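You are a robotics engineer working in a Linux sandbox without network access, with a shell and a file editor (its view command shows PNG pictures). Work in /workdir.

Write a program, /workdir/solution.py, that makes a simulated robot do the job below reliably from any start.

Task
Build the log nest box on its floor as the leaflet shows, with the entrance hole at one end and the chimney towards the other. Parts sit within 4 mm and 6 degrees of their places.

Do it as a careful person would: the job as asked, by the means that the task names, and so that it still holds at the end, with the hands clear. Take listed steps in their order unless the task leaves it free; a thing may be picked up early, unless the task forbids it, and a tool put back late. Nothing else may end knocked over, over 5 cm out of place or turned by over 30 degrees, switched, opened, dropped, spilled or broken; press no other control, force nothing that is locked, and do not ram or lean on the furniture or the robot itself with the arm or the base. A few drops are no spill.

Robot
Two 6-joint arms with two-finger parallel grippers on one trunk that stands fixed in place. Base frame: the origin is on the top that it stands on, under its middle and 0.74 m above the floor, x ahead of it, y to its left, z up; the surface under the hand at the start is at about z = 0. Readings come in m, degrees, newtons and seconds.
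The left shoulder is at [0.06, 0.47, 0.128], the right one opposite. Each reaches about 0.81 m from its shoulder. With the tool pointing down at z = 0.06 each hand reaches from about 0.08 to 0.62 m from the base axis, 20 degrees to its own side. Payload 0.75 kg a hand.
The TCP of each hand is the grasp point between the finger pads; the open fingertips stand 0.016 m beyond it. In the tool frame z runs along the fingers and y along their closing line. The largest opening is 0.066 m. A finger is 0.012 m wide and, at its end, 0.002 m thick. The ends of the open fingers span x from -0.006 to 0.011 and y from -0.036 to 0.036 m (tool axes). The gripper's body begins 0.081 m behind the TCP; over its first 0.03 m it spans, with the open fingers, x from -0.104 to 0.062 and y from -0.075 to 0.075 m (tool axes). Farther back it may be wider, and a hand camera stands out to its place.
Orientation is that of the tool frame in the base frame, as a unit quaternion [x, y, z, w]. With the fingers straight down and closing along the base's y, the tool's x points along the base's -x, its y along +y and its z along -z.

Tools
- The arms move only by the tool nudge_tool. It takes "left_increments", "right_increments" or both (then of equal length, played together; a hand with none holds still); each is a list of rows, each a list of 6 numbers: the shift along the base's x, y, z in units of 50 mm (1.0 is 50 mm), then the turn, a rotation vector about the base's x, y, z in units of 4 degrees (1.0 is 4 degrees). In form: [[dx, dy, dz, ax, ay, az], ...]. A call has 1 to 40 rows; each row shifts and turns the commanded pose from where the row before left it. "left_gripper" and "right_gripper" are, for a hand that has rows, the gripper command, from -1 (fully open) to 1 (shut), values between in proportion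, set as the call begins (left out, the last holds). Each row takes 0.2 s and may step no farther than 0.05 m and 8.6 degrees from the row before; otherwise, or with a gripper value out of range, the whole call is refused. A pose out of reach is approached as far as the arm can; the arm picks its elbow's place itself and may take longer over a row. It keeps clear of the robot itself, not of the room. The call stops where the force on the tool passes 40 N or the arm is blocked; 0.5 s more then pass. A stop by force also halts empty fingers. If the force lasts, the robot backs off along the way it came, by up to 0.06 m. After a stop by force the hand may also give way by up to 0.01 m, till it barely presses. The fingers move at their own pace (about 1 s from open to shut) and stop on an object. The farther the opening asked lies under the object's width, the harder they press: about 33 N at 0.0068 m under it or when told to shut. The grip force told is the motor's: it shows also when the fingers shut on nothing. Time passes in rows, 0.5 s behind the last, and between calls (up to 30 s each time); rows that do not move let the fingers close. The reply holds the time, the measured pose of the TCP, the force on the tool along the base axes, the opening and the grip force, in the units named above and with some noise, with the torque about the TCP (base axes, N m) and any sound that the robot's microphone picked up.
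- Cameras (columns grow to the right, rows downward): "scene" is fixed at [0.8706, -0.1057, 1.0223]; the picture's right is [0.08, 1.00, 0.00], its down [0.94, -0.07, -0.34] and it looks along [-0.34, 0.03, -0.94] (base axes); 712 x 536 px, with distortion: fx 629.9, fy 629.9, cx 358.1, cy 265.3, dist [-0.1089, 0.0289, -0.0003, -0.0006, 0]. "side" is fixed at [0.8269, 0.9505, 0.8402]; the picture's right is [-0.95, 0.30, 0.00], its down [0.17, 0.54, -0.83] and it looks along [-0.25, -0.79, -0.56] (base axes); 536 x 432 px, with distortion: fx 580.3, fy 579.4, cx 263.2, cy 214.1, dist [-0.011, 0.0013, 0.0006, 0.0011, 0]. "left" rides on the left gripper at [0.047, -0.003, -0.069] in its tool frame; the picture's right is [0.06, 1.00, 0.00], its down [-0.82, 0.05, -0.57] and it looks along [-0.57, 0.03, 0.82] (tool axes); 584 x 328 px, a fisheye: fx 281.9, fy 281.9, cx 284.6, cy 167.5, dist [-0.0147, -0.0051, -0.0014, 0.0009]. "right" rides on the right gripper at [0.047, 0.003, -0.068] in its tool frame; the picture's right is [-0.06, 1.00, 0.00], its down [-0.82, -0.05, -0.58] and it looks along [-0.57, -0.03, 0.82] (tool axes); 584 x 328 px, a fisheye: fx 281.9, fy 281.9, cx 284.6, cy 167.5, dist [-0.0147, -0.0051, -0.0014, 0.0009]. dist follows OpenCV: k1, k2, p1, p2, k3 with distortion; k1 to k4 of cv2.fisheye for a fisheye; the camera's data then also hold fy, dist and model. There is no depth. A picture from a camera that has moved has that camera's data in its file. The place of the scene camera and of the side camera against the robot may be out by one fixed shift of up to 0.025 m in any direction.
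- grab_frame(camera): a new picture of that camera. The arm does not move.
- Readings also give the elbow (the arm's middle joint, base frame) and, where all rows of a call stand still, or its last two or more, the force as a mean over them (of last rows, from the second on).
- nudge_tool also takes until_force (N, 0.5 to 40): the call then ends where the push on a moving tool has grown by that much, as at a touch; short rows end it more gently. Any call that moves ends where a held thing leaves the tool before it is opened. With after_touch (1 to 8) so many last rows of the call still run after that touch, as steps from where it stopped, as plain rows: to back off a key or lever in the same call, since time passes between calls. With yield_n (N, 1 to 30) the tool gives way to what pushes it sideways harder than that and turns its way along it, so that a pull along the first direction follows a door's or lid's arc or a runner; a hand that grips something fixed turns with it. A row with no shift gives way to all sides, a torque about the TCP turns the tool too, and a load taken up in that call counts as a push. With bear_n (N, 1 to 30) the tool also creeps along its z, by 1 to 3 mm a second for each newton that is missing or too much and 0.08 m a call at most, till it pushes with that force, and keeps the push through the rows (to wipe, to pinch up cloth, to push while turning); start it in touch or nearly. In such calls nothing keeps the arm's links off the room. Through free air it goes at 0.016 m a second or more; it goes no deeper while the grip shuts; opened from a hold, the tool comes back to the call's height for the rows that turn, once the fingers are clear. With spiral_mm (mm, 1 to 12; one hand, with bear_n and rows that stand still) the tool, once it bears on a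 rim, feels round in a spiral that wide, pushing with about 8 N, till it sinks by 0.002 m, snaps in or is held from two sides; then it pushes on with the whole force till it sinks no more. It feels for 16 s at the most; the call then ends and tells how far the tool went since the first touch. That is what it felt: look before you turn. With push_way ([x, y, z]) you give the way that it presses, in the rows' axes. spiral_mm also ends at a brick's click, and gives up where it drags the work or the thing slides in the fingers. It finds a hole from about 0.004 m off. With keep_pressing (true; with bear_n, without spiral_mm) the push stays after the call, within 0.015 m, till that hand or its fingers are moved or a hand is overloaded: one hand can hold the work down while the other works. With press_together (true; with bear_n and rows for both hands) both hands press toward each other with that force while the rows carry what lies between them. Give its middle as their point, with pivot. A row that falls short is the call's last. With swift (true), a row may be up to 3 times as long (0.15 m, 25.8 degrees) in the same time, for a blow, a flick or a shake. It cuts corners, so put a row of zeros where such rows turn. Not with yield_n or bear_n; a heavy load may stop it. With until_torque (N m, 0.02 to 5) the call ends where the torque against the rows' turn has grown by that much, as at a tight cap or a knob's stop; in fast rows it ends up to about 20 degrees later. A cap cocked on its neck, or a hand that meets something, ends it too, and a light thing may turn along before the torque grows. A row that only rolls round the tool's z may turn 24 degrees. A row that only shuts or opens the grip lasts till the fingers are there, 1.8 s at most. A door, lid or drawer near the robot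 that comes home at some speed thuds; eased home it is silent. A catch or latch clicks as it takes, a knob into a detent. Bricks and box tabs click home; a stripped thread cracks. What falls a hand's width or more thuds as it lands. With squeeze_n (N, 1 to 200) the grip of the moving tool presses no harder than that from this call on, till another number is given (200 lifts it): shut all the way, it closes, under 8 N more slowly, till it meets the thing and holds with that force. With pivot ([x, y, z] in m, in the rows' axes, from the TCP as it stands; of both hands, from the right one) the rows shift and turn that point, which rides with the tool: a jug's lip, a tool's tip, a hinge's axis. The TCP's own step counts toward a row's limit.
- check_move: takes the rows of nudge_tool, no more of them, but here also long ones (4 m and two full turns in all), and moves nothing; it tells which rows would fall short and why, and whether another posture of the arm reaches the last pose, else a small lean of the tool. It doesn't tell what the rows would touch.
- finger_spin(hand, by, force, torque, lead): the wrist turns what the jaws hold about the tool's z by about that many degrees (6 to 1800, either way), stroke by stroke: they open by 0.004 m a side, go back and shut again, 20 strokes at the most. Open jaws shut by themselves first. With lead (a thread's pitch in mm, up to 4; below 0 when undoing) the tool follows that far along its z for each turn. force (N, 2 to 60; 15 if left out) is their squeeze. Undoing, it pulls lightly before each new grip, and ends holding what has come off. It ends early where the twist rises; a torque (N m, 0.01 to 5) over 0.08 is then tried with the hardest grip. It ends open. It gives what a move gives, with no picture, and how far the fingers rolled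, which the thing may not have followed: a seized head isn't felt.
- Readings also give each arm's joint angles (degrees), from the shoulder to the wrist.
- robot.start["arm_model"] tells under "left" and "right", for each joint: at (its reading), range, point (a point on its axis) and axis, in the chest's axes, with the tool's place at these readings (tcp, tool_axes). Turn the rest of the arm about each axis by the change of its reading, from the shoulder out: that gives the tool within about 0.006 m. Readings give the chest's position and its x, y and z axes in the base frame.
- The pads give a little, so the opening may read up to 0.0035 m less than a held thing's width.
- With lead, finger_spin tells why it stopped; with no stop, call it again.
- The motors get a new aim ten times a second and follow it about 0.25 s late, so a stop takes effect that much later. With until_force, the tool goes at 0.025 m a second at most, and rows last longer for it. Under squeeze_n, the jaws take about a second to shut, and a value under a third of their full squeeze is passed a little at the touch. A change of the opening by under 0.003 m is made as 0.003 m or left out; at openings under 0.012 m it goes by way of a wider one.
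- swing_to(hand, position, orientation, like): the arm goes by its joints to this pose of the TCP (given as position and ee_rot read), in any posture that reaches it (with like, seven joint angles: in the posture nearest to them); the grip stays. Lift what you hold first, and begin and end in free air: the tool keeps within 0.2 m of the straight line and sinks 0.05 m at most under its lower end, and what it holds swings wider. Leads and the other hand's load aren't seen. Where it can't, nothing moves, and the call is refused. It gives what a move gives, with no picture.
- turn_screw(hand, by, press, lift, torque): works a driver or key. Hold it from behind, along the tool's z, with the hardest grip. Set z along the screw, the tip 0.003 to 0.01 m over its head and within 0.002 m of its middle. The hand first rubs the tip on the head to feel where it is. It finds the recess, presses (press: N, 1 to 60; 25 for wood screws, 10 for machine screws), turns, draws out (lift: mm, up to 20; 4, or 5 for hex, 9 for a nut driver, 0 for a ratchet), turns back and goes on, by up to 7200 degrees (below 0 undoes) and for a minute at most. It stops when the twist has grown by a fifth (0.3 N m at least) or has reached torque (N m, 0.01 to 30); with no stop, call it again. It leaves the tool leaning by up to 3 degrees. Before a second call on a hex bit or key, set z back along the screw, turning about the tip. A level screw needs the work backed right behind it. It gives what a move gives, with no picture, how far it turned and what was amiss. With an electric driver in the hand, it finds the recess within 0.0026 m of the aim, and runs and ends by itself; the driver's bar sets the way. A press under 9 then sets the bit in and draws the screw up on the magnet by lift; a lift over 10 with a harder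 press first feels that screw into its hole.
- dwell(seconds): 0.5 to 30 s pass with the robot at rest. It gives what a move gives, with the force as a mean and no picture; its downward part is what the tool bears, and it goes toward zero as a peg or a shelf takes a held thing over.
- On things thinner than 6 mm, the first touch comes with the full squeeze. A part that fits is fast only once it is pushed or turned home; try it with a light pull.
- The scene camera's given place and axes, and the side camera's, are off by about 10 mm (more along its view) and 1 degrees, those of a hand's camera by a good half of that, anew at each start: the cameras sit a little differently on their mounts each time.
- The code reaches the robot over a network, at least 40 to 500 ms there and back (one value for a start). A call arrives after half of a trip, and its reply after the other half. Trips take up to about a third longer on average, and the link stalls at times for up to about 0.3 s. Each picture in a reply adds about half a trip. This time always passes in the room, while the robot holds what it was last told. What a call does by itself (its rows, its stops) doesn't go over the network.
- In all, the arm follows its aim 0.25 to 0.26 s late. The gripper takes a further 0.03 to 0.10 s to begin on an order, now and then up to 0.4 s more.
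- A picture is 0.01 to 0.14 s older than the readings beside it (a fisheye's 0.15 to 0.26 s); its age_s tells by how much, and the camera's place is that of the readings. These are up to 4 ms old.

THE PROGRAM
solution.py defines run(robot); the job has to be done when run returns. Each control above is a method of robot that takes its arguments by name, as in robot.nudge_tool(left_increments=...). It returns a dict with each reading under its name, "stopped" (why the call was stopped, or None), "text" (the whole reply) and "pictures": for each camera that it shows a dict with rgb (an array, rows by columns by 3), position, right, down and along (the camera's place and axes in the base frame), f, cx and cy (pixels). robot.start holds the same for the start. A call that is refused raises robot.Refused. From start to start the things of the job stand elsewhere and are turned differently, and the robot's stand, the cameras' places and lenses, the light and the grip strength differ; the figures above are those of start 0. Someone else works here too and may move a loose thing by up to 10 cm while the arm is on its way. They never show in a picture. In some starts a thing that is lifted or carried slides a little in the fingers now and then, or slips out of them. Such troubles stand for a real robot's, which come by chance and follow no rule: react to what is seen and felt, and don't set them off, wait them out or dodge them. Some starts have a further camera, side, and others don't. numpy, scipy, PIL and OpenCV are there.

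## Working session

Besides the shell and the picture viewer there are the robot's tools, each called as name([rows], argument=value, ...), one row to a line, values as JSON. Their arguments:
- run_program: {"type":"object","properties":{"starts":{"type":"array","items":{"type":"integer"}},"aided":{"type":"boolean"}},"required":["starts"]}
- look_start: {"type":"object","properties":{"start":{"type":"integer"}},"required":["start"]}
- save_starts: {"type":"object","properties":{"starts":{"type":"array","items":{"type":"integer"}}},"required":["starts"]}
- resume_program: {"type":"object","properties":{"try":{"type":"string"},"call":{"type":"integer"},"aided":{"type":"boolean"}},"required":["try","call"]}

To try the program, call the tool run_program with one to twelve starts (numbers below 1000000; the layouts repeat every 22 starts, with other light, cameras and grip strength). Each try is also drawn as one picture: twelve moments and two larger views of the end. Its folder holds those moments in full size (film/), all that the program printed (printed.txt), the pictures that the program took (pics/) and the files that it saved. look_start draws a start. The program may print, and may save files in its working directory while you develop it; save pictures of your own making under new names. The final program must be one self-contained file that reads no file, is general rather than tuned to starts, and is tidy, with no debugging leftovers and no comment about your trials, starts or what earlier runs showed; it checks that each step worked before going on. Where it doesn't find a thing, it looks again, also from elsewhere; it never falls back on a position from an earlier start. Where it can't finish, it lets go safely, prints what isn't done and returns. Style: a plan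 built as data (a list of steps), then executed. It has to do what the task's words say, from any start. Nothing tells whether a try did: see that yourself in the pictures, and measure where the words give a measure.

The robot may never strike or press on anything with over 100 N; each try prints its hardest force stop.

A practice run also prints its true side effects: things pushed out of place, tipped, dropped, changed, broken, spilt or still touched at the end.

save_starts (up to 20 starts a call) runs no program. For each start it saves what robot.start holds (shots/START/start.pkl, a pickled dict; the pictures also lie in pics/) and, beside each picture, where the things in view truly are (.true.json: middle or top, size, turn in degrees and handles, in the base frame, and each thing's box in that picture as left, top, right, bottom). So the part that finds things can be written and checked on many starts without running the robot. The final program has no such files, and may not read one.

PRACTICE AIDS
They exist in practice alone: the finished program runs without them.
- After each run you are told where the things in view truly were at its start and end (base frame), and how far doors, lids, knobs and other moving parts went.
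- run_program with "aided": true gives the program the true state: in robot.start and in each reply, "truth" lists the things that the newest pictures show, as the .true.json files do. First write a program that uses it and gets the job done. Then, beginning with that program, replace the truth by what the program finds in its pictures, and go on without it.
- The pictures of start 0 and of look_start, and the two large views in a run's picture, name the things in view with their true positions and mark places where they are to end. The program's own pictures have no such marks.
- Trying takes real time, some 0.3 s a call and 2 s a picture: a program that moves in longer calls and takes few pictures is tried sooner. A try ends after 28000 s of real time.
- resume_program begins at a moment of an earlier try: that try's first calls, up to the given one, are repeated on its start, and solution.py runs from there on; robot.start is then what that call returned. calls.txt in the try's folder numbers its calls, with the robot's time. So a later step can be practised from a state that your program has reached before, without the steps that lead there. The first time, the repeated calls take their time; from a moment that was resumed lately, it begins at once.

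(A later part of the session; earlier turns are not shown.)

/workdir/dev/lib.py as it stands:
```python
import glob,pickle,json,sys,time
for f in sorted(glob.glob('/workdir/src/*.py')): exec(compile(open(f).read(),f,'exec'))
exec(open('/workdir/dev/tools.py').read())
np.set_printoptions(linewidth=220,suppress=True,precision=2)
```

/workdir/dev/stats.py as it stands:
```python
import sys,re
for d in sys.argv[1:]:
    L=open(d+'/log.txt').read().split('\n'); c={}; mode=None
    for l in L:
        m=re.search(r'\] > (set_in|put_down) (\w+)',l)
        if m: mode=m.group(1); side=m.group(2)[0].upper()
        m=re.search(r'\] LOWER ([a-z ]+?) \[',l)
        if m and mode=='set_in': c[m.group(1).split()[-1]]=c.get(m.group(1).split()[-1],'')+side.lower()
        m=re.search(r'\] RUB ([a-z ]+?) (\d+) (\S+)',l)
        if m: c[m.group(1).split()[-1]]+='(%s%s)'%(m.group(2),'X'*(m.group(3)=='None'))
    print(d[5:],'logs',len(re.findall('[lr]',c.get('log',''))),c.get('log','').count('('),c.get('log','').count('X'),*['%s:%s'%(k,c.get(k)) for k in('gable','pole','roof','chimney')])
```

run_program(starts=[122,123,124,125,126,127,128,129,130,131,132])

```text
start 122: the program ran to its end; ended at 1253 s after 650 calls; force stops 0; side effects: none; picture: runs/022_start122/film.png
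truly, at the start (base frame, m): nest box floor middle [0.44, -0.07, 0.027], turned 90.0 degrees; notched log middle [0.572, -0.215, 0.024], turned -180.0 degrees; notched log middle [0.572, -0.268, 0.024], turned -180.0 degrees; notched log middle [0.581, -0.314, 0.024], turned -174.0 degrees; notched log middle [0.572, -0.374, 0.024], turned -180.0 degrees; notched log middle [0.543, -0.419, 0.024], turned 0.0 degrees; notched log middle [0.572, -0.48, 0.024], turned -180.0 degrees; notched log middle [0.455, -0.295, 0.024], turned 90.0 degrees; notched log middle [0.403, -0.295, 0.024], turned 90.0 degrees; notched log middle [0.639, -0.099, 0.024], turned 85.0 degrees; notched log middle [0.585, -0.07, 0.024], turned 90.0 degrees; notched log middle [0.64, 0.13, 0.024], turned 90.0 degrees; notched log middle [0.43, 0.067, 0.024], turned -180.0 degrees; entrance gable middle [0.585, 0.13, 0.05], turned 90.0 degrees; plain gable middle [0.351, -0.4, 0.05], turned 100.0 degrees; ridge pole middle [0.43, 0.122, 0.02], turned 90.0 degrees
truly, at the end (base frame, m): nest box floor middle [0.44, -0.07, 0.027], turned 90.0 degrees; notched log middle [0.441, -0.126, 0.054], turned -180.0 degrees; notched log middle [0.441, -0.126, 0.078], turned -180.0 degrees; notched log middle [0.441, -0.014, 0.078], turned -180.0 degrees; notched log middle [0.497, -0.07, 0.09], turned -90.0 degrees; notched log middle [0.385, -0.07, 0.09], turned 90.0 degrees; notched log middle [0.441, -0.126, 0.101], turned 180.0 degrees; notched log middle [0.497, -0.07, 0.066], turned 90.0 degrees; notched log middle [0.385, -0.07, 0.066], turned 90.0 degrees; notched log middle [0.441, -0.014, 0.054], turned 0.0 degrees; notched log middle [0.385, -0.069, 0.042], turned 90.0 degrees; notched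 log middle [0.441, -0.014, 0.101], turned 180.0 degrees; notched log middle [0.497, -0.07, 0.042], turned 90.0 degrees; entrance gable middle [0.497, -0.07, 0.14], turned 90.0 degrees; plain gable middle [0.385, -0.069, 0.14], turned -90.0 degrees; ridge pole middle [0.442, -0.07, 0.169], turned -90.0 degrees
The nest box is built. No part is seen more than 1.5 mm beside its place.

start 123: the program ran to its end; ended at 1056 s after 669 calls; force stops 0; side effects: none; picture: runs/022_start123/film.png
truly, at the start (base frame, m): nest box floor middle [0.44, -0.07, 0.027], turned 90.0 degrees; notched log middle [0.572, -0.215, 0.024], turned 180.0 degrees; notched log middle [0.572, -0.268, 0.024], turned 180.0 degrees; notched log middle [0.572, -0.321, 0.024], turned 180.0 degrees; notched log middle [0.572, -0.374, 0.024], turned 180.0 degrees; notched log middle [0.572, -0.427, 0.024], turned 180.0 degrees; notched log middle [0.572, -0.48, 0.024], turned 180.0 degrees; notched log middle [0.455, -0.295, 0.024], turned 90.0 degrees; notched log middle [0.403, -0.295, 0.024], turned 90.0 degrees; notched log middle [0.64, -0.07, 0.024], turned 90.0 degrees; notched log middle [0.585, -0.07, 0.024], turned 90.0 degrees; notched log middle [0.64, 0.13, 0.024], turned 90.0 degrees; notched log middle [0.43, 0.067, 0.024], turned 180.0 degrees; entrance gable middle [0.585, 0.13, 0.05], turned 90.0 degrees; plain gable middle [0.35, -0.295, 0.05], turned 90.0 degrees; ridge pole middle [0.43, 0.122, 0.02], turned 90.0 degrees
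truly, at the end (base frame, m): nest box floor middle [0.44, -0.07, 0.027], turned 90.0 degrees; notched log middle [0.441, -0.126, 0.054], turned 180.0 degrees; notched log middle [0.442, -0.127, 0.078], turned -180.0 degrees; notched log middle [0.442, -0.015, 0.078], turned -180.0 degrees; notched log middle [0.498, -0.07, 0.09], turned -90.0 degrees; notched log middle [0.386, -0.071, 0.09], turned -90.0 degrees; notched log middle [0.441, -0.127, 0.101], turned 180.0 degrees; notched log middle [0.497, -0.07, 0.066], turned -90.0 degrees; notched log middle [0.385, -0.07, 0.066], turned 90.0 degrees; notched log middle [0.441, -0.014, 0.054], turned 180.0 degrees; notched log middle [0.385, -0.07, 0.042], turned 90.0 degrees; notched log middle [0.441, -0.015, 0.101], turned 180.0 degrees; notched log middle [0.497, -0.07, 0.042], turned 90.0 degrees; entrance gable middle [0.497, -0.071, 0.14], turned 90.0 degrees; plain gable middle [0.385, -0.071, 0.14], turned 90.0 degrees; ridge pole middle [0.442, -0.071, 0.169], turned -90.0 degrees
The nest box is built. No part is seen more than 2.4 mm beside its place.

start 124: the program ran to its end; ended at 1276 s after 659 calls; force stops 0; side effects: none; picture: runs/022_start124/film.png
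truly, at the start (base frame, m): nest box floor middle [0.439, -0.072, 0.027], turned 91.0 degrees; notched log middle [0.574, -0.215, 0.024], turned -179.0 degrees; notched log middle [0.575, -0.268, 0.024], turned -179.0 degrees; notched log middle [0.576, -0.321, 0.024], turned -179.0 degrees; notched log middle [0.576, -0.374, 0.024], turned -179.0 degrees; notched log middle [0.577, -0.427, 0.024], turned -179.0 degrees; notched log middle [0.578, -0.48, 0.024], turned -179.0 degrees; notched log middle [0.458, -0.297, 0.024], turned 91.0 degrees; notched log middle [0.406, -0.298, 0.024], turned 91.0 degrees; notched log middle [0.639, -0.069, 0.024], turned 91.0 degrees; notched log middle [0.584, -0.07, 0.024], turned 91.0 degrees; notched log middle [0.636, 0.131, 0.024], turned 91.0 degrees; notched log middle [0.427, 0.064, 0.024], turned -179.0 degrees; entrance gable middle [0.615, 0.324, 0.05], turned -110.0 degrees; plain gable middle [0.353, -0.299, 0.05], turned 91.0 degrees; ridge pole middle [0.426, 0.119, 0.02], turned 91.0 degrees
truly, at the end (base frame, m): nest box floor middle [0.44, -0.072, 0.027], turned 91.0 degrees; notched log middle [0.441, -0.128, 0.054], turned -179.0 degrees; notched log middle [0.441, -0.128, 0.078], turned -179.0 degrees; notched log middle [0.44, -0.016, 0.078], turned -179.0 degrees; notched log middle [0.385, -0.072, 0.09], turned -89.0 degrees; notched log middle [0.442, -0.128, 0.101], turned -179.0 degrees; notched log middle [0.44, -0.016, 0.101], turned -179.0 degrees; notched log middle [0.496, -0.071, 0.066], turned 91.0 degrees; notched log middle [0.384, -0.073, 0.066], turned 91.0 degrees; notched log middle [0.439, -0.016, 0.054], turned -179.0 degrees; notched log middle [0.384, -0.073, 0.042],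 turned 91.0 degrees; notched log middle [0.497, -0.071, 0.09], turned 91.0 degrees; notched log middle [0.496, -0.071, 0.042], turned 91.0 degrees; entrance gable middle [0.497, -0.071, 0.14], turned -89.0 degrees; plain gable middle [0.385, -0.073, 0.14], turned 91.0 degrees; ridge pole middle [0.441, -0.073, 0.169], turned -89.0 degrees
The nest box is built. No part is seen more than 2.4 mm beside its place.

start 125: the program ran to its end; ended at 1129 s after 650 calls; force stops 0; side effects: none; picture: runs/022_start125/film.png
truly, at the start (base frame, m): nest box floor middle [0.44, -0.07, 0.027], turned 90.0 degrees; notched log middle [0.572, -0.215, 0.024], turned 180.0 degrees; notched log middle [0.572, -0.268, 0.024], turned 180.0 degrees; notched log middle [0.572, -0.321, 0.024], turned 180.0 degrees; notched log middle [0.572, -0.374, 0.024], turned 180.0 degrees; notched log middle [0.572, -0.427, 0.024], turned 180.0 degrees; notched log middle [0.572, -0.48, 0.024], turned 180.0 degrees; notched log middle [0.455, -0.295, 0.024], turned 90.0 degrees; notched log middle [0.398, -0.274, 0.024], turned -86.0 degrees; notched log middle [0.64, -0.07, 0.024], turned 90.0 degrees; notched log middle [0.585, -0.07, 0.024], turned 90.0 degrees; notched log middle [0.662, 0.127, 0.024], turned 77.0 degrees; notched log middle [0.43, 0.067, 0.024], turned 180.0 degrees; entrance gable middle [0.585, 0.13, 0.05], turned 90.0 degrees; plain gable middle [0.35, -0.295, 0.05], turned 90.0 degrees; ridge pole middle [0.43, 0.122, 0.02], turned 90.0 degrees
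truly, at the end (base frame, m): nest box floor middle [0.441, -0.07, 0.027], turned 90.0 degrees; notched log middle [0.441, -0.125, 0.054], turned 180.0 degrees; notched log middle [0.441, -0.125, 0.078], turned -180.0 degrees; notched log middle [0.442, -0.013, 0.078], turned 180.0 degrees; notched log middle [0.385, -0.069, 0.09], turned -90.0 degrees; notched log middle [0.441, -0.125, 0.101], turned 180.0 degrees; notched log middle [0.441, -0.013, 0.101], turned 180.0 degrees; notched log middle [0.386, -0.069, 0.066], turned 90.0 degrees; notched log middle [0.498, -0.069, 0.066], turned 90.0 degrees; notched log middle [0.442, -0.013, 0.054], turned 180.0 degrees; notched log middle [0.385, -0.07, 0.042], turned 90.0 degrees; notched log middle [0.497, -0.069, 0.09], turned 90.0 degrees; notched log middle [0.497, -0.07, 0.042], turned 90.0 degrees; entrance gable middle [0.497, -0.07, 0.14], turned 90.0 degrees; plain gable middle [0.385, -0.069, 0.14], turned 89.0 degrees; ridge pole middle [0.441, -0.07, 0.169], turned -91.0 degrees
The nest box is built. No part is seen more than 2.5 mm beside its place.

start 126: the program ran to its end; ended at 1136 s after 705 calls; force stops 0; side effects: none; picture: runs/022_start126/film.png
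truly, at the start (base frame, m): nest box floor middle [0.432, -0.118, 0.027], turned 90.0 degrees; notched log middle [0.565, -0.263, 0.024], turned -180.0 degrees; notched log middle [0.565, -0.316, 0.024], turned -180.0 degrees; notched log middle [0.566, -0.369, 0.024], turned -180.0 degrees; notched log middle [0.566, -0.422, 0.024], turned -180.0 degrees; notched log middle [0.566, -0.475, 0.024], turned -180.0 degrees; notched log middle [0.505, -0.528, 0.024], turned -176.0 degrees; notched log middle [0.448, -0.343, 0.024], turned 90.0 degrees; notched log middle [0.396, -0.343, 0.024], turned 90.0 degrees; notched log middle [0.632, -0.117, 0.024], turned 90.0 degrees; notched log middle [0.577, -0.118, 0.024], turned 90.0 degrees; notched log middle [0.632, 0.083, 0.024], turned 90.0 degrees; notched log middle [0.422, 0.019, 0.024], turned -180.0 degrees; entrance gable middle [0.577, 0.082, 0.05], turned 90.0 degrees; plain gable middle [0.338, -0.379, 0.05], turned 87.0 degrees; ridge pole middle [0.422, 0.074, 0.02], turned 90.0 degrees
truly, at the end (base frame, m): nest box floor middle [0.433, -0.118, 0.027], turned 90.0 degrees; notched log middle [0.377, -0.118, 0.042], turned -90.0 degrees; notched log middle [0.377, -0.118, 0.066], turned -90.0 degrees; notched log middle [0.433, -0.174, 0.078], turned -180.0 degrees; notched log middle [0.433, -0.062, 0.078], turned -180.0 degrees; notched log middle [0.489, -0.118, 0.09], turned -90.0 degrees; notched log middle [0.377, -0.118, 0.09], turned -90.0 degrees; notched log middle [0.433, -0.061, 0.054], turned 0.0 degrees; notched log middle [0.489, -0.118, 0.066], turned -90.0 degrees; notched log middle [0.434, -0.173, 0.054], turned 0.0 degrees; notched log middle [0.489, -0.117, 0.042], turned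 90.0 degrees; notched log middle [0.433, -0.062, 0.101], turned 180.0 degrees; notched log middle [0.433, -0.174, 0.101], turned 180.0 degrees; entrance gable middle [0.489, -0.118, 0.14], turned 90.0 degrees; plain gable middle [0.377, -0.119, 0.14], turned 90.0 degrees; ridge pole middle [0.433, -0.118, 0.169], turned -90.0 degrees
The nest box is built. No part is seen more than 2.1 mm beside its place.

start 127: the program ran to its end; ended at 1301 s after 655 calls; force stops 0; side effects: none; picture: runs/022_start127/film.png
truly, at the start (base frame, m): nest box floor middle [0.437, -0.068, 0.027], turned 91.0 degrees; notched log middle [0.572, -0.211, 0.024], turned -179.0 degrees; notched log middle [0.573, -0.264, 0.024], turned -179.0 degrees; notched log middle [0.574, -0.317, 0.024], turned -179.0 degrees; notched log middle [0.575, -0.37, 0.024], turned -179.0 degrees; notched log middle [0.576, -0.423, 0.024], turned -179.0 degrees; notched log middle [0.577, -0.476, 0.024], turned -179.0 degrees; notched log middle [0.456, -0.293, 0.024], turned 91.0 degrees; notched log middle [0.404, -0.294, 0.024], turned 91.0 degrees; notched log middle [0.637, -0.064, 0.024], turned 91.0 degrees; notched log middle [0.582, -0.065, 0.024], turned 91.0 degrees; notched log middle [0.633, 0.136, 0.024], turned 91.0 degrees; notched log middle [0.424, 0.069, 0.024], turned -179.0 degrees; entrance gable middle [0.578, 0.134, 0.05], turned 91.0 degrees; plain gable middle [0.351, -0.295, 0.05], turned 91.0 degrees; ridge pole middle [0.423, 0.124, 0.02], turned 91.0 degrees
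truly, at the end (base frame, m): nest box floor middle [0.438, -0.069, 0.027], turned 91.0 degrees; notched log middle [0.44, -0.124, 0.054], turned -179.0 degrees; notched log middle [0.439, -0.124, 0.078], turned -179.0 degrees; notched log middle [0.438, -0.012, 0.078], turned -179.0 degrees; notched log middle [0.494, -0.068, 0.09], turned -89.0 degrees; notched log middle [0.382, -0.069, 0.09], turned -89.0 degrees; notched log middle [0.439, -0.125, 0.101], turned -179.0 degrees; notched log middle [0.495, -0.067, 0.066], turned -89.0 degrees; notched log middle [0.383, -0.069, 0.066], turned 91.0 degrees; notched log middle [0.437, -0.012, 0.054], turned -179.0 degrees; notched log middle [0.382, -0.07, 0.042], turned 91.0 degrees; notched log middle [0.437, -0.013, 0.101], turned -179.0 degrees; notched log middle [0.494, -0.067, 0.042], turned 91.0 degrees; entrance gable middle [0.494, -0.069, 0.14], turned 91.0 degrees; plain gable middle [0.382, -0.07, 0.14], turned 91.0 degrees; ridge pole middle [0.438, -0.07, 0.169], turned -89.0 degrees
The nest box is built. No part is seen more than 2.5 mm beside its place.

start 128: the program ran to its end; ended at 1026 s after 622 calls; force stops 0; side effects: none; picture: runs/022_start128/film.png
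truly, at the start (base frame, m): nest box floor middle [0.44, -0.07, 0.027], turned 90.0 degrees; notched log middle [0.572, -0.215, 0.024], turned 180.0 degrees; notched log middle [0.572, -0.268, 0.024], turned 180.0 degrees; notched log middle [0.572, -0.321, 0.024], turned 180.0 degrees; notched log middle [0.572, -0.374, 0.024], turned 180.0 degrees; notched log middle [0.572, -0.427, 0.024], turned 180.0 degrees; notched log middle [0.572, -0.48, 0.024], turned 180.0 degrees; notched log middle [0.455, -0.295, 0.024], turned 90.0 degrees; notched log middle [0.403, -0.295, 0.024], turned 90.0 degrees; notched log middle [0.653, -0.093, 0.024], turned -84.0 degrees; notched log middle [0.585, -0.07, 0.024], turned 90.0 degrees; notched log middle [0.64, 0.13, 0.024], turned 90.0 degrees; notched log middle [0.43, 0.067, 0.024], turned 180.0 degrees; entrance gable middle [0.585, 0.13, 0.05], turned 90.0 degrees; plain gable middle [0.35, -0.295, 0.05], turned 90.0 degrees; ridge pole middle [0.43, 0.122, 0.02], turned 90.0 degrees
truly, at the end (base frame, m): nest box floor middle [0.44, -0.07, 0.027], turned 90.0 degrees; notched log middle [0.441, -0.125, 0.054], turned -180.0 degrees; notched log middle [0.441, -0.126, 0.078], turned -180.0 degrees; notched log middle [0.441, -0.014, 0.078], turned -180.0 degrees; notched log middle [0.497, -0.07, 0.09], turned -90.0 degrees; notched log middle [0.385, -0.071, 0.09], turned -90.0 degrees; notched log middle [0.442, -0.126, 0.101], turned -179.0 degrees; notched log middle [0.497, -0.07, 0.066], turned -90.0 degrees; notched log middle [0.385, -0.07, 0.066], turned 90.0 degrees; notched log middle [0.441, -0.013, 0.054], turned -180.0 degrees; notched log middle [0.385, -0.07, 0.042], turned 90.0 degrees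; notched log middle [0.441, -0.014, 0.101], turned -179.0 degrees; notched log middle [0.497, -0.069, 0.042], turned 90.0 degrees; entrance gable middle [0.498, -0.07, 0.14], turned 91.0 degrees; plain gable middle [0.385, -0.071, 0.14], turned 91.0 degrees; ridge pole middle [0.442, -0.071, 0.169], turned -89.0 degrees
The nest box is built. No part is seen more than 1.7 mm beside its place.

start 129: the program ran to its end; ended at 985 s after 646 calls; force stops 0; side effects: none; picture: runs/022_start129/film.png
truly, at the start (base frame, m): nest box floor middle [0.44, -0.07, 0.027], turned 90.0 degrees; notched log middle [0.572, -0.215, 0.024], turned 180.0 degrees; notched log middle [0.608, -0.276, 0.024], turned -4.0 degrees; notched log middle [0.572, -0.321, 0.024], turned 180.0 degrees; notched log middle [0.572, -0.374, 0.024], turned 180.0 degrees; notched log middle [0.548, -0.416, 0.024], turned -5.0 degrees; notched log middle [0.572, -0.48, 0.024], turned 180.0 degrees; notched log middle [0.455, -0.295, 0.024], turned 90.0 degrees; notched log middle [0.403, -0.295, 0.024], turned 90.0 degrees; notched log middle [0.64, -0.07, 0.024], turned 90.0 degrees; notched log middle [0.587, -0.096, 0.024], turned 98.0 degrees; notched log middle [0.64, 0.13, 0.024], turned 90.0 degrees; notched log middle [0.43, 0.067, 0.024], turned 180.0 degrees; entrance gable middle [0.585, 0.13, 0.05], turned 90.0 degrees; plain gable middle [0.345, -0.273, 0.05], turned 76.0 degrees; ridge pole middle [0.43, 0.122, 0.02], turned 90.0 degrees
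truly, at the end (base frame, m): nest box floor middle [0.44, -0.07, 0.027], turned 90.0 degrees; notched log middle [0.441, -0.126, 0.054], turned -180.0 degrees; notched log middle [0.441, -0.126, 0.078], turned 0.0 degrees; notched log middle [0.441, -0.014, 0.078], turned 180.0 degrees; notched log middle [0.385, -0.07, 0.09], turned -90.0 degrees; notched log middle [0.44, -0.126, 0.101], turned 0.0 degrees; notched log middle [0.441, -0.014, 0.101], turned 180.0 degrees; notched log middle [0.497, -0.07, 0.066], turned -90.0 degrees; notched log middle [0.385, -0.069, 0.066], turned 90.0 degrees; notched log middle [0.441, -0.014, 0.054], turned 180.0 degrees; notched log middle [0.385, -0.069, 0.042], turned 90.0 degrees; notched log middle [0.497, -0.07, 0.09], turned 90.0 degrees; notched log middle [0.497, -0.07, 0.042], turned 90.0 degrees; entrance gable middle [0.497, -0.071, 0.14], turned 90.0 degrees; plain gable middle [0.385, -0.071, 0.14], turned 90.0 degrees; ridge pole middle [0.441, -0.071, 0.169], turned -90.0 degrees
The nest box is built. No part is seen more than 2.1 mm beside its place.

start 130: the program ran to its end; ended at 1211 s after 678 calls; force stops 0; side effects: none; picture: runs/022_start130/film.png
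truly, at the start (base frame, m): nest box floor middle [0.44, -0.07, 0.027], turned 90.0 degrees; notched log middle [0.572, -0.215, 0.024], turned -180.0 degrees; notched log middle [0.572, -0.268, 0.024], turned -180.0 degrees; notched log middle [0.572, -0.321, 0.024], turned -180.0 degrees; notched log middle [0.572, -0.374, 0.024], turned -180.0 degrees; notched log middle [0.589, -0.418, 0.024], turned 7.0 degrees; notched log middle [0.572, -0.48, 0.024], turned -180.0 degrees; notched log middle [0.455, -0.295, 0.024], turned 90.0 degrees; notched log middle [0.403, -0.295, 0.024], turned 90.0 degrees; notched log middle [0.64, -0.07, 0.024], turned 90.0 degrees; notched log middle [0.595, -0.098, 0.024], turned -87.0 degrees; notched log middle [0.64, 0.13, 0.024], turned 90.0 degrees; notched log middle [0.43, 0.067, 0.024], turned -180.0 degrees; entrance gable middle [0.555, 0.131, 0.05], turned -93.0 degrees; plain gable middle [0.259, -0.362, 0.011], turned -109.0 degrees; ridge pole middle [0.43, 0.122, 0.02], turned 90.0 degrees
truly, at the end (base frame, m): nest box floor middle [0.44, -0.069, 0.027], turned 90.0 degrees; notched log middle [0.44, -0.124, 0.054], turned 180.0 degrees; notched log middle [0.439, -0.123, 0.078], turned 180.0 degrees; notched log middle [0.495, -0.066, 0.09], turned -90.0 degrees; notched log middle [0.383, -0.066, 0.09], turned -90.0 degrees; notched log middle [0.439, -0.122, 0.101], turned 0.0 degrees; notched log middle [0.439, -0.01, 0.101], turned 180.0 degrees; notched log middle [0.496, -0.067, 0.066], turned -90.0 degrees; notched log middle [0.384, -0.067, 0.066], turned 90.0 degrees; notched log middle [0.44, -0.012, 0.054], turned 0.0 degrees; notched log middle [0.384, -0.068, 0.042], turned -90.0 degrees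; notched log middle [0.44, -0.011, 0.078], turned 180.0 degrees; notched log middle [0.496, -0.068, 0.042], turned -90.0 degrees; entrance gable middle [0.496, -0.066, 0.14], turned -90.0 degrees; plain gable middle [0.383, -0.066, 0.14], turned 90.0 degrees; ridge pole middle [0.44, -0.066, 0.169], turned -90.0 degrees
The nest box is built. No part is seen more than 2.8 mm beside its place.

start 131: the program ran to its end; ended at 1244 s after 796 calls; force stops 0; side effects: none; picture: runs/022_start131/film.png
truly, at the start (base frame, m): nest box floor middle [0.44, -0.07, 0.027], turned 90.0 degrees; notched log middle [0.572, -0.215, 0.024], turned -180.0 degrees; notched log middle [0.572, -0.268, 0.024], turned -180.0 degrees; notched log middle [0.572, -0.321, 0.024], turned -180.0 degrees; notched log middle [0.572, -0.374, 0.024], turned -180.0 degrees; notched log middle [0.572, -0.427, 0.024], turned -180.0 degrees; notched log middle [0.572, -0.48, 0.024], turned -180.0 degrees; notched log middle [0.455, -0.295, 0.024], turned 90.0 degrees; notched log middle [0.403, -0.295, 0.024], turned 90.0 degrees; notched log middle [0.64, -0.07, 0.024], turned 90.0 degrees; notched log middle [0.585, -0.07, 0.024], turned 90.0 degrees; notched log middle [0.64, 0.13, 0.024], turned 90.0 degrees; notched log middle [0.43, 0.067, 0.024], turned -180.0 degrees; entrance gable middle [0.585, 0.13, 0.05], turned 90.0 degrees; plain gable middle [0.35, -0.295, 0.05], turned 90.0 degrees; ridge pole middle [0.43, 0.122, 0.02], turned 90.0 degrees
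truly, at the end (base frame, m): nest box floor middle [0.44, -0.07, 0.027], turned 90.0 degrees; notched log middle [0.441, -0.126, 0.054], turned 180.0 degrees; notched log middle [0.441, -0.126, 0.078], turned -180.0 degrees; notched log middle [0.441, -0.014, 0.078], turned -180.0 degrees; notched log middle [0.497, -0.07, 0.09], turned -89.0 degrees; notched log middle [0.385, -0.071, 0.09], turned -89.0 degrees; notched log middle [0.441, -0.127, 0.101], turned -180.0 degrees; notched log middle [0.497, -0.071, 0.066], turned 90.0 degrees; notched log middle [0.385, -0.07, 0.066], turned 90.0 degrees; notched log middle [0.441, -0.014, 0.054], turned 0.0 degrees; notched log middle [0.385, -0.07, 0.042], turned 90.0 degrees; notched log middle [0.44, -0.014, 0.101], turned -180.0 degrees; notched log middle [0.497, -0.07, 0.042], turned 90.0 degrees; entrance gable middle [0.496, -0.07, 0.14], turned 90.0 degrees; plain gable middle [0.384, -0.07, 0.14], turned 90.0 degrees; ridge pole middle [0.44, -0.07, 0.169], turned 90.0 degrees
The nest box is built. No part is seen more than 2.9 mm beside its place.

start 132: the program ran to its end; ended at 1193 s after 735 calls; force stops 0; side effects: none; picture: runs/022_start132/film.png
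truly, at the start (base frame, m): nest box floor middle [0.44, -0.07, 0.027], turned 90.0 degrees; notched log middle [0.572, -0.215, 0.024], turned -180.0 degrees; notched log middle [0.572, -0.268, 0.024], turned -180.0 degrees; notched log middle [0.572, -0.321, 0.024], turned -180.0 degrees; notched log middle [0.572, -0.374, 0.024], turned -180.0 degrees; notched log middle [0.527, -0.429, 0.024], turned -177.0 degrees; notched log middle [0.572, -0.48, 0.024], turned -180.0 degrees; notched log middle [0.455, -0.295, 0.024], turned 90.0 degrees; notched log middle [0.403, -0.295, 0.024], turned 90.0 degrees; notched log middle [0.64, -0.07, 0.024], turned 90.0 degrees; notched log middle [0.585, -0.07, 0.024], turned 90.0 degrees; notched log middle [0.64, 0.13, 0.024], turned 90.0 degrees; notched log middle [0.43, 0.067, 0.024], turned -180.0 degrees; entrance gable middle [0.585, 0.13, 0.05], turned 90.0 degrees; plain gable middle [0.343, -0.354, 0.05], turned 84.0 degrees; ridge pole middle [0.43, 0.122, 0.02], turned 90.0 degrees
truly, at the end (base frame, m): nest box floor middle [0.44, -0.07, 0.027], turned 90.0 degrees; notched log middle [0.441, -0.126, 0.054], turned 180.0 degrees; notched log middle [0.441, -0.126, 0.078], turned 180.0 degrees; notched log middle [0.442, -0.014, 0.078], turned 0.0 degrees; notched log middle [0.497, -0.071, 0.09], turned -90.0 degrees; notched log middle [0.385, -0.071, 0.09], turned -90.0 degrees; notched log middle [0.441, -0.126, 0.101], turned 180.0 degrees; notched log middle [0.498, -0.07, 0.066], turned -90.0 degrees; notched log middle [0.386, -0.07, 0.066], turned -90.0 degrees; notched log middle [0.442, -0.014, 0.054], turned 180.0 degrees; notched log middle [0.385, -0.069, 0.042], turned 90.0 degrees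; notched log middle [0.441, -0.014, 0.101], turned 180.0 degrees; notched log middle [0.497, -0.07, 0.042], turned 90.0 degrees; entrance gable middle [0.496, -0.07, 0.14], turned 90.0 degrees; plain gable middle [0.385, -0.07, 0.14], turned 90.0 degrees; ridge pole middle [0.441, -0.07, 0.169], turned -90.0 degrees
The nest box is built. No part is seen more than 1.9 mm beside its place.
```

```bash
cd /workdir; ls; ls runs | tail -15; wc -l src/*.py; cat dev/mk.sh
```

```text
__pycache__
dev
pics
runs
shots
solution.py
src
start0
v
021_start140
021_start141
021_start142
021_start143
022_start122
022_start123
022_start124
022_start125
022_start126
022_start127
022_start128
022_start129
022_start130
022_start131
022_start132
    94 src/a_geometry.py
   196 src/b_shapes.py
   275 src/c_views.py
   253 src/d_finding.py
   300 src/e_arm.py
   396 src/f_bench.py
   240 src/g_routes.py
   452 src/h_job.py
  2206 total
#!/bin/bash
# mk.sh [final | extra.py]
cd /workdir
if [ "$1" = final ]; then cat src/*.py > solution.py; else cat src/*.py > solution.py; echo >> solution.py; cat dev/tools.py $1 dev/debug.py >> solution.py; fi
python3 -m py_compile solution.py && wc -l solution.py
```

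```bash
cd /workdir; grep -a "PRINT\|EXCEPTION\|STOPPED" runs/022_*/log.txt | cut -c1-220; python3 dev/stats.py runs/022_* | cut -c1-220
```

```text
runs/022_start122/log.txt:[649 1252s] PRINT The nest box is built. No part is seen more than 1.5 mm beside its place.
runs/022_start123/log.txt:[668 1055s] PRINT The nest box is built. No part is seen more than 2.4 mm beside its place.
runs/022_start124/log.txt:[658 1275s] PRINT The nest box is built. No part is seen more than 2.4 mm beside its place.
runs/022_start125/log.txt:[649 1128s] PRINT The nest box is built. No part is seen more than 2.5 mm beside its place.
runs/022_start126/log.txt:[611 991s] PRINT Stage 11: the fingers met something on their way to the chimney.
runs/022_start126/log.txt:[670 1090s] PRINT Stage 11: the left arm cannot reach that far.
runs/022_start126/log.txt:[704 1136s] PRINT The nest box is built. No part is seen more than 2.1 mm beside its place.
runs/022_start127/log.txt:[497 938s] PRINT Stage 9: the ridge pole is not where it was.
runs/022_start127/log.txt:[654 1300s] PRINT The nest box is built. No part is seen more than 2.5 mm beside its place.
runs/022_start128/log.txt:[621 1026s] PRINT The nest box is built. No part is seen more than 1.7 mm beside its place.
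runs/022_start129/log.txt:[607 908s] PRINT Stage 11: the chimney is not where it was.
runs/022_start129/log.txt:[645 984s] PRINT The nest box is built. No part is seen more than 2.1 mm beside its place.
runs/022_start130/log.txt:[677 1210s] PRINT The nest box is built. No part is seen more than 2.8 mm beside its place.
runs/022_start131/log.txt:[582 898s] PRINT Stage 9: the ridge pole does not go down into its place.
runs/022_start131/log.txt:[654 998s] PRINT Stage 9: the ridge pole does not go down into its place.
runs/022_start131/log.txt:[795 1244s] PRINT The nest box is built. No part is seen more than 2.9 mm beside its place.
runs/022_start132/log.txt:[430 693s] PRINT Stage 7: the log is not where it was.
runs/022_start132/log.txt:[734 1193s] PRINT The nest box is built. No part is seen more than 1.9 mm beside its place.
022_start122 logs 12 3 0 gable:lr pole:r(1)r roof:r chimney:ll
022_start123 logs 12 1 0 gable:lr pole:rr roof:r chimney:ll
022_start124 logs 12 1 0 gable:lr pole:rr roof:r chimney:ll
022_start125 logs 12 4 0 gable:lr pole:r(1)r roof:r chimney:ll
022_start126 logs 12 1 0 gable:lr pole:rr roof:r chimney:lll
022_start127 logs 12 2 0 gable:lr pole:rr roof:r chimney:ll
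022_start128 logs 12 2 0 gable:lr pole:rr roof:r(1) chimney:ll
022_start129 logs 12 0 0 gable:lr pole:rrrr roof:r chimney:ll
022_start130 logs 13 5 1 gable:ll(4) pole:rr roof:r chimney:l(1)l
022_start131 logs 12 1 0 gable:lr pole:r(10)r(1)r(1X)r(1)r(1X)r(5)r(1X)r(2)rr roof:r chimney:ll
022_start132 logs 12 2 0 gable:l(17X)lr pole:rr roof:r chimney:ll
```

```bash
cd /workdir; export OMP_NUM_THREADS=1; python3 dev/ends.py runs/022_* && ls -la v/a.png; cat dev/ends.py; cat dev/replay.py
```

```text
-rw-r--r-- 1 agent agent 1307053 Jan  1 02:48 v/a.png
import sys,glob,cv2,json,numpy as np,re
ims=[]
for d in sys.argv[1:]:
    P=sorted(glob.glob(d+'/pics/*.png'),key=lambda p:int(re.search(r'pics/(\d+)',p).group(1)))
    sc=[p for p in P if 'scene' in p][-1]; im=cv2.imread(sc); j=json.load(open(sc[:-4]+'.json'))
    v=np.array([.44,-.07,.12])-np.array(j['position']); z=v@j['along']; u=j['cx']+j['f']*(v@j['right'])/z; w=j['cy']+j['f']*(v@j['down'])/z
    r=int(j['f']*.17/z); c=cv2.getRectSubPix(im,(2*r,2*r),(float(u),float(w))); c=cv2.resize(c,(300,300),interpolation=cv2.INTER_CUBIC)
    cv2.putText(c,d.split('start')[-1],(4,20),0,.7,(0,255,255),2); ims.append(c)
while len(ims)%4: ims.append(ims[0]*0)
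cv2.imwrite('v/a.png',np.vstack([np.hstack(ims[i:i+4]) for i in range(0,len(ims),4)]))
exec(open('/workdir/dev/lib.py').read())
class End(BaseException): pass
class Replay:
    class Refused(Exception): pass
    def __init__(s,d,stop=1e9):
        s.d=d; s.start,s.tape=pickle.load(open(d+'/tape.pkl','rb')); s.n=0; s.stop=stop; s.files=sorted((f for f in glob.glob(d+'/pics/*.png') if '/000_' not in f),key=lambda f:int(f.split('/')[-1].split('_')[0])); s.k=0
    def __getattr__(s,name):
        def call(**k):
            if s.n>=min(len(s.tape),s.stop): raise End()
            n,k0,r=s.tape[s.n]; s.n+=1
            if n!=name or k.get('camera')!=k0.get('camera'): raise End(f'diverged at {s.n}: {n} {name}')
            r=dict(r)
            if r.get('pictures'): r['pictures']={c:{**p,'rgb':cv2.imread(s.files[s.k])[...,::-1]} for c,p in r['pictures'].items()}; s.k+=1
            return r
        return call
```

```bash
cd /workdir; cat src/a_geometry.py src/b_shapes.py
```

```text
import collections
import copy
import itertools
from dataclasses import dataclass, replace

import cv2
import numpy as np
from scipy.linalg import block_diag, eigh
from scipy.spatial import ConvexHull
from scipy.spatial.transform import Rotation

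MM = 0.001
DEG = np.pi / 180


# ---------------------------------------------------------------- rigid poses (4 x 4 matrices)

def pose(position=(0, 0, 0), rotation=None):
    T = np.eye(4)
    T[:3, 3] = position
    if rotation is not None:
        T[:3, :3] = rotation
    return T


def turn(axis, degrees):
    """The pose that turns about the x, y or z axis."""
    i, j = {"x": (1, 2), "y": (2, 0), "z": (0, 1)}[axis]
    c, s = np.cos(degrees * DEG), np.sin(degrees * DEG)
    T = np.eye(4)
    T[i, i], T[i, j], T[j, i], T[j, j] = c, -s, s, c
    return T


def shift(x=0.0, y=0.0, z=0.0):
    return pose((x, y, z))


def inverse(T):
    return pose(-T[:3, :3].T @ T[:3, 3], T[:3, :3].T)


def apply(T, points):
    return points @ T[:3, :3].T + T[:3, 3]


def unit(v):
    return v / np.maximum(np.linalg.norm(v, axis=-1, keepdims=True), 1e-12)


def moved(T, step):
    """T after a shift and a turn about its own origin, both given in the base axes."""
    return pose(T[:3, 3] + step[:3], cv2.Rodrigues(np.array(step[3:], float))[0] @ T[:3, :3])


def gap(T, origin):
    """The step for which moved(origin, step) is T."""
    rotation = Rotation.from_matrix(T[:3, :3] @ origin[:3, :3].T).as_rotvec()
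    return np.concatenate([T[:3, 3] - origin[:3, 3], rotation])


def distance(T, other):
    """Metres and degrees between two poses."""
    step = gap(T, other)
    return np.linalg.norm(step[:3]), np.linalg.norm(step[3:]) / DEG


def heading(T):
    return np.arctan2(T[1, 0], T[0, 0]) / DEG


def cross_matrix(v):
    return np.array([[0, -v[2], v[1]], [v[2], 0, -v[0]], [-v[1], v[0], 0]])


def spread(mm, degrees, axes=np.eye(3)):
    """The covariance of a pose with these standard deviations along and about the axes."""
    scale = block_diag(axes, axes) * np.concatenate([np.ones(3) * mm * MM, np.ones(3) * degrees * DEG])
    return scale @ scale.T


def carried(lever):
    """Turns a small step of a body about one point into its step about the point that lies a lever away."""
    A = np.eye(6)
    A[:3, 3:] = -cross_matrix(lever)
    return A


def motions(centre, steps):
    """A stack of poses, one for each step about the centre."""
    stack = np.tile(np.eye(4), (len(steps), 1, 1))
    stack[:, :3, :3] = Rotation.from_rotvec(steps[:, 3:]).as_matrix()
    stack[:, :3, 3] = centre - stack[:, :3, :3] @ centre + steps[:, :3]
    return stack


# ---------------------------------------------------------------- what the things look like (mm)

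RED, WHITE, PLANK, BOARD, PINE, SLATE, STONE, BLACK, FINGER, ANY, HIDDEN = range(11)

# For each colour: log(R/G) and log(B/G), their spreads, how the second goes with the first, and the range of G.
TINTS = np.array([
    (0.76, -0.11, 0.16, 0.10, 0, 15, 130), (0.04, -0.04, 0.06, 0.06, 0, 120, 400),
    (0.16, -0.165, 0.04, 0.06, 0, 80, 190), (0.24, -0.19, 0.05, 0.06, 0, 35, 120),
    (0.16, -0.29, 0.11, 0.06, -0.8, 120, 400), (0.02, 0.02, 0.05, 0.05, 0, 25, 110),
    (0.08, -0.07, 0.045, 0.05, 0, 100, 200), (0.12, -0.12, 0.15, 0.15, 0, 0, 60),
    (0.03, -0.03, 0.10, 0.10, 0, 12, 100), (0, 0, 9, 9, 0, 0, 400), (0, 0, 9, 9, 0, 0, 400)])
BOARD_RGB = np.array([104.0, 81.0, 66.3])


def block(x0, x1, y0, y1, z0, z1):
    return np.array(list(itertools.product((x0, x1), (y0, y1), (z0, z1))), float)


def prism(outline, axis, *stations):
    """An outline, drawn in the two other axes, repeated at the stations along one axis."""
    return np.array([np.insert(np.array(corner, float), axis, at) for corner in outline for at in stations])


def octagon(half_width, half_height, chamfer):
    corners = (half_width, half_height - chamfer), (half_width - chamfer, half_height)
    return [(a * i, b * j) for a, b in corners for i in (-1, 1) for j in (-1, 1)]


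def circle(u, v, radius):
    return [(u + radius * np.cos(a), v + radius * np.sin(a)) for a in np.arange(16) * np.pi / 8]


def mirrored(pieces, axis):
    return [(colour, corners * np.where(np.arange(3) == axis, -1, 1)) for colour, corners in pieces]


def paired(pieces, axis):
    return pieces + mirrored(pieces, axis)


class Shape:
    """A rigid body of coloured convex pieces, with points along its edges and over its skin."""

    def __init__(self, pieces):
        planes, samples, skin = [], [], []
        for _, corners in pieces:
            hull = ConvexHull(corners * MM)
            faces = hull.equations
            planes.append(faces[np.unique(np.round(faces * (1, 1, 1, 100), 4) + 0.0, axis=0, return_index=True)[1]])
            for face, (triangle, neighbours) in enumerate(zip(hull.points[hull.simplices], hull.neighbors)):
                skin.append(self.cover(*triangle))
                for k, other in enumerate(neighbours):
                    if other > face and faces[face, :3] @ faces[other, :3] < 0.999:
                        samples.append(self.trace(*np.delete(triangle, k, 0), faces[face, :3], faces[other, :3]))
        most = max(map(len, planes))
        self.planes = np.array([np.vstack([p] + [p[:1]] * (most - len(p))) for p in planes])
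        axes = np.vstack([np.eye(3), -np.eye(3)])
        self.bounds = np.hstack([self.planes, [np.column_stack([axes, -(corners * MM @ axes.T).max(0)]) for _, corners in pieces]])
        self.colours = np.array([colour for colour, _ in pieces])
        self.points, self.tangents, self.front, self.back, rest = np.hsplit(np.vstack(samples), 5)
        self.count, self.inset = rest[:, 0].astype(int), rest[:, 1]
        skin = np.vstack([corners * MM for _, corners in pieces] + skin)
        self.low, self.high = skin.min(0), skin.max(0)
        cell = np.median(self.high - self.low) / 8 + 2 * MM
        self.skin = skin[np.unique(np.round(skin / cell), axis=0, return_index=True)[1]]
        self.corners = block(*np.column_stack([self.low, self.high]).ravel())

    @staticmethod
    def trace(a, b, front, back):
        length = np.linalg.norm(b - a)
        count = np.arange(max(1, int(length / MM)))
        share = (count + 0.5) / len(count)
        same = np.tile(np.concatenate([unit(b - a), front, back]), (len(count), 1))
        return np.column_stack([a + share[:, None] * (b - a), same, count + 1, np.minimum(share, 1 - share) * length, share])

    @staticmethod
    def cover(a, b, c):
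        steps = np.linspace(0, 1, min(40, 2 + int(max(np.linalg.norm(b - a), np.linalg.norm(c - a)) / (4 * MM))))
        u, v = (w.ravel() for w in np.meshgrid(steps, steps))
        return (a + u[:, None] * (b - a) + v[:, None] * (c - a))[u + v < 1.001]

    def cast(self, origin, rays):
        """The rays that come near the body, how far each goes to hit it, and the colour there."""
        with np.errstate(divide="ignore", invalid="ignore"):
            a, b = (self.low - origin) / rays, (self.high - origin) / rays
            near = np.flatnonzero(np.maximum(np.minimum(a, b).max(1), 0) <= np.maximum(a, b).min(1))
            slope = (rays[near] @ self.planes[..., :3].reshape(-1, 3).T).reshape(len(near), *self.planes.shape[:2])
            way = -(self.planes[..., :3] @ origin + self.planes[..., 3]) / slope
        enter, leave = np.where(slope <= 0, way, -np.inf).max(2), np.where(slope > 0, way, np.inf).min(2)
        enter = np.where((enter < leave) & (enter > 0), enter, np.inf)
        return near, enter.min(1), self.colours[enter.argmin(1)]

    def clearance(self, points, most):
        """How near the points come to the body (below zero: inside it)."""
        points = points[((points > self.low - most) & (points < self.high + most)).all(1)]
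        beyond = points @ self.bounds[..., :3].reshape(-1, 3).T + self.bounds[..., 3].ravel()
        return beyond.reshape(len(points), *self.bounds.shape[:2]).max(2).min(initial=most)


def make_shapes():
    section, end = octagon(10.8, 10.7, 2.9), octagon(10.1, 10.0, 2.5)
    log = [(RED, np.vstack([prism(section, 0, -43, 43), prism(end, 0, -44, 44)]))] + paired([
        (RED, block(43, 68, -10.8, 10.8, -6.3, 6.3)),
        (WHITE, np.vstack([prism(section, 0, 68, 82.3), prism(end, 0, 83)]))], 0)
    sills = paired([(colour, corners + (0, 56, 18)) for colour, corners in log], 1)
    gable = [(RED, block(-44, 44, -10.8, 10.8, 0, 5.5)), (RED, block(-9.2, 9.2, -10.8, 10.8, 5.5, 59.5))] + paired([
        (RED, prism([(9.2, 5.5), (83, 5.5), (83, 23.7), (9.2, 76.6)], 1, -10.8, 10.8)),
        (WHITE, block(68, 83, -10.8, 10.8, 0, 5.5))], 0)
    ring = [(WHITE, prism(circle(0, 33.4, 19.7), 1, -11.2, 11.2)), (ANY, prism(circle(0, 33.4, 13.5), 1, -11.3, 11.3))]
    finger = [(FINGER, np.array([(8.2, 0, 16), (-2.4, 0, 16), (18.3, 6, -52), (20.7, 32.7, -52), (-27, 6.8, -52), (-27, 24, -52)])),
              (HIDDEN, prism(circle(15, -51, 12.5), 1, 10, 28)), (HIDDEN, block(-24, 19, 8, 28, -80, -50))]
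    return {kind: Shape(pieces) for kind, pieces in {
        "board": [(BOARD, block(-169, 169, -439, 439, 0, 12))],
        "leaflet": [(WHITE, prism([(-2, 3), (-167, 240), (-168, 239), (-3, 2.5)], 1, -215, 215)),
                    (HIDDEN, prism([(-16, 0), (-167, 215), (-190, 0)], 1, -195, 195))],
        "floor": [(PLANK, block(-93.4, 93.4, -93.4, 93.4, 0, 17.6))] + sills,
        "log": log,
        "plain gable": gable,
        "entrance gable": gable + ring,
        "ridge pole": [(PINE, block(-69, 69, -7.6, 7.6, -7.6, 7.6))] + paired([(PINE, block(69, 77.3, -11.3, 11.3, -7.6, 7.6))], 0),
        "roof": [(WHITE, block(-90, 90, -14, 14, 69.8, 93.3)), (PINE, block(35.1, 45.3, -5.1, 5.1, 93.3, 112.1))] + paired([
            (SLATE, prism([(0, 66.8), (90.4, 0), (94.5, 5.5), (4.1, 72.3)], 0, -89.8, 89.8))], 1),
        "chimney": [(STONE, block(-12.7, 12.7, -12.7, 12.7, -18.3, 18.3)), (BLACK, block(-5.2, 5.2, -5.2, 5.2, -18.4, 18.4))],
        "finger": finger,
        "other finger": mirrored(finger, 1),
        "palm": [(HIDDEN, corners) for corners in (
            block(-26, 26, -77, 77, -105, -71), block(42, 64, -12, 12, -92, -72),
            block(-106, -58, -23, 23, -140, -92), prism(circle(0, 0, 36), 2, -235, -105))],
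        "table": [(ANY, block(-200, 900, -1000, 1000, -50, 0))],
        "base": [(HIDDEN, prism(circle(0, 0, 105), 2, -128, -100)), (HIDDEN, prism(circle(0, 0, 75), 2, -100, 30))],
        "upper arm": [(HIDDEN, np.vstack([block(-22, 22, -25, 25, -20, 0), block(-80, 22, -25, 25, 285, 325)])),
                      (HIDDEN, block(-50, 25, -48, 48, 270, 330))],
        "forearm": [(HIDDEN, block(-22, 22, -28, 28, 0, 320)), (HIDDEN, block(-30, 30, -40, 40, 160, 320))],
    }.items()}


SHAPES = make_shapes()


@dataclass(eq=False)
class Thing:
    kind: str
    T: np.ndarray
    doubt: np.ndarray = None

    @property
    def shape(self):
        return SHAPES[self.kind]

    @property
    def middle(self):
        return apply(self.T, (self.shape.low + self.shape.high) / 2)


# The turns that leave a part looking the same.
HALF_TURNS = [np.eye(4), turn("z", 180)]
TWINS = {"roof": [np.eye(4)], "chimney": [turn("z", 90 * k) @ turn("x", flip) for k in range(4) for flip in (0, 180)]}


def twins(kind, T):
    return [T @ twin for twin in TWINS.get(kind, HALF_TURNS)]


def nearest_twin(thing, T):
    """Of the poses in which a thing looks the same as it does now, the one nearest to T."""
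    return min(twins(thing.kind, thing.T), key=lambda twin: distance(twin, T)[1])


def gripper(T, width):
    return [Thing("finger", T @ shift(y=width / 2)), Thing("other finger", T @ shift(y=-width / 2)), Thing("palm", T)]


def cast(things, origin, rays):
    """Depth, colour and number of the thing that each ray meets first. The table has the number -1."""
    with np.errstate(divide="ignore"):
        depth = np.where(rays[:, 2] < 0, -origin[2] / rays[:, 2], np.inf)
    colour, owner = np.full(len(rays), ANY), np.full(len(rays), -1)
    for number, thing in enumerate(things):
        R = thing.T[:3, :3]
        near, way, tint = thing.shape.cast((origin - thing.T[:3, 3]) @ R, rays @ R)
        first = way < depth[near]
        depth[near[first]], colour[near[first]], owner[near[first]] = way[first], tint[first], number
    return depth, colour, owner


def clearance(these, those, most=40 * MM):
    """How near these things come to those, up to the most that matters. Below zero they overlap."""
    boxes = [[apply(thing.T, thing.shape.corners) for thing in group] for group in (these, those)]
    for (a, box), (b, other) in itertools.product(zip(these, boxes[0]), zip(those, boxes[1])):
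        if most > 0 and (box.max(0) + most > other.min(0)).all() and (other.max(0) + most > box.min(0)).all():
            T = inverse(b.T) @ a.T
            most = b.shape.clearance(apply(T, a.shape.skin), most)
            most = a.shape.clearance(apply(inverse(T), b.shape.skin), most)
    return most
```

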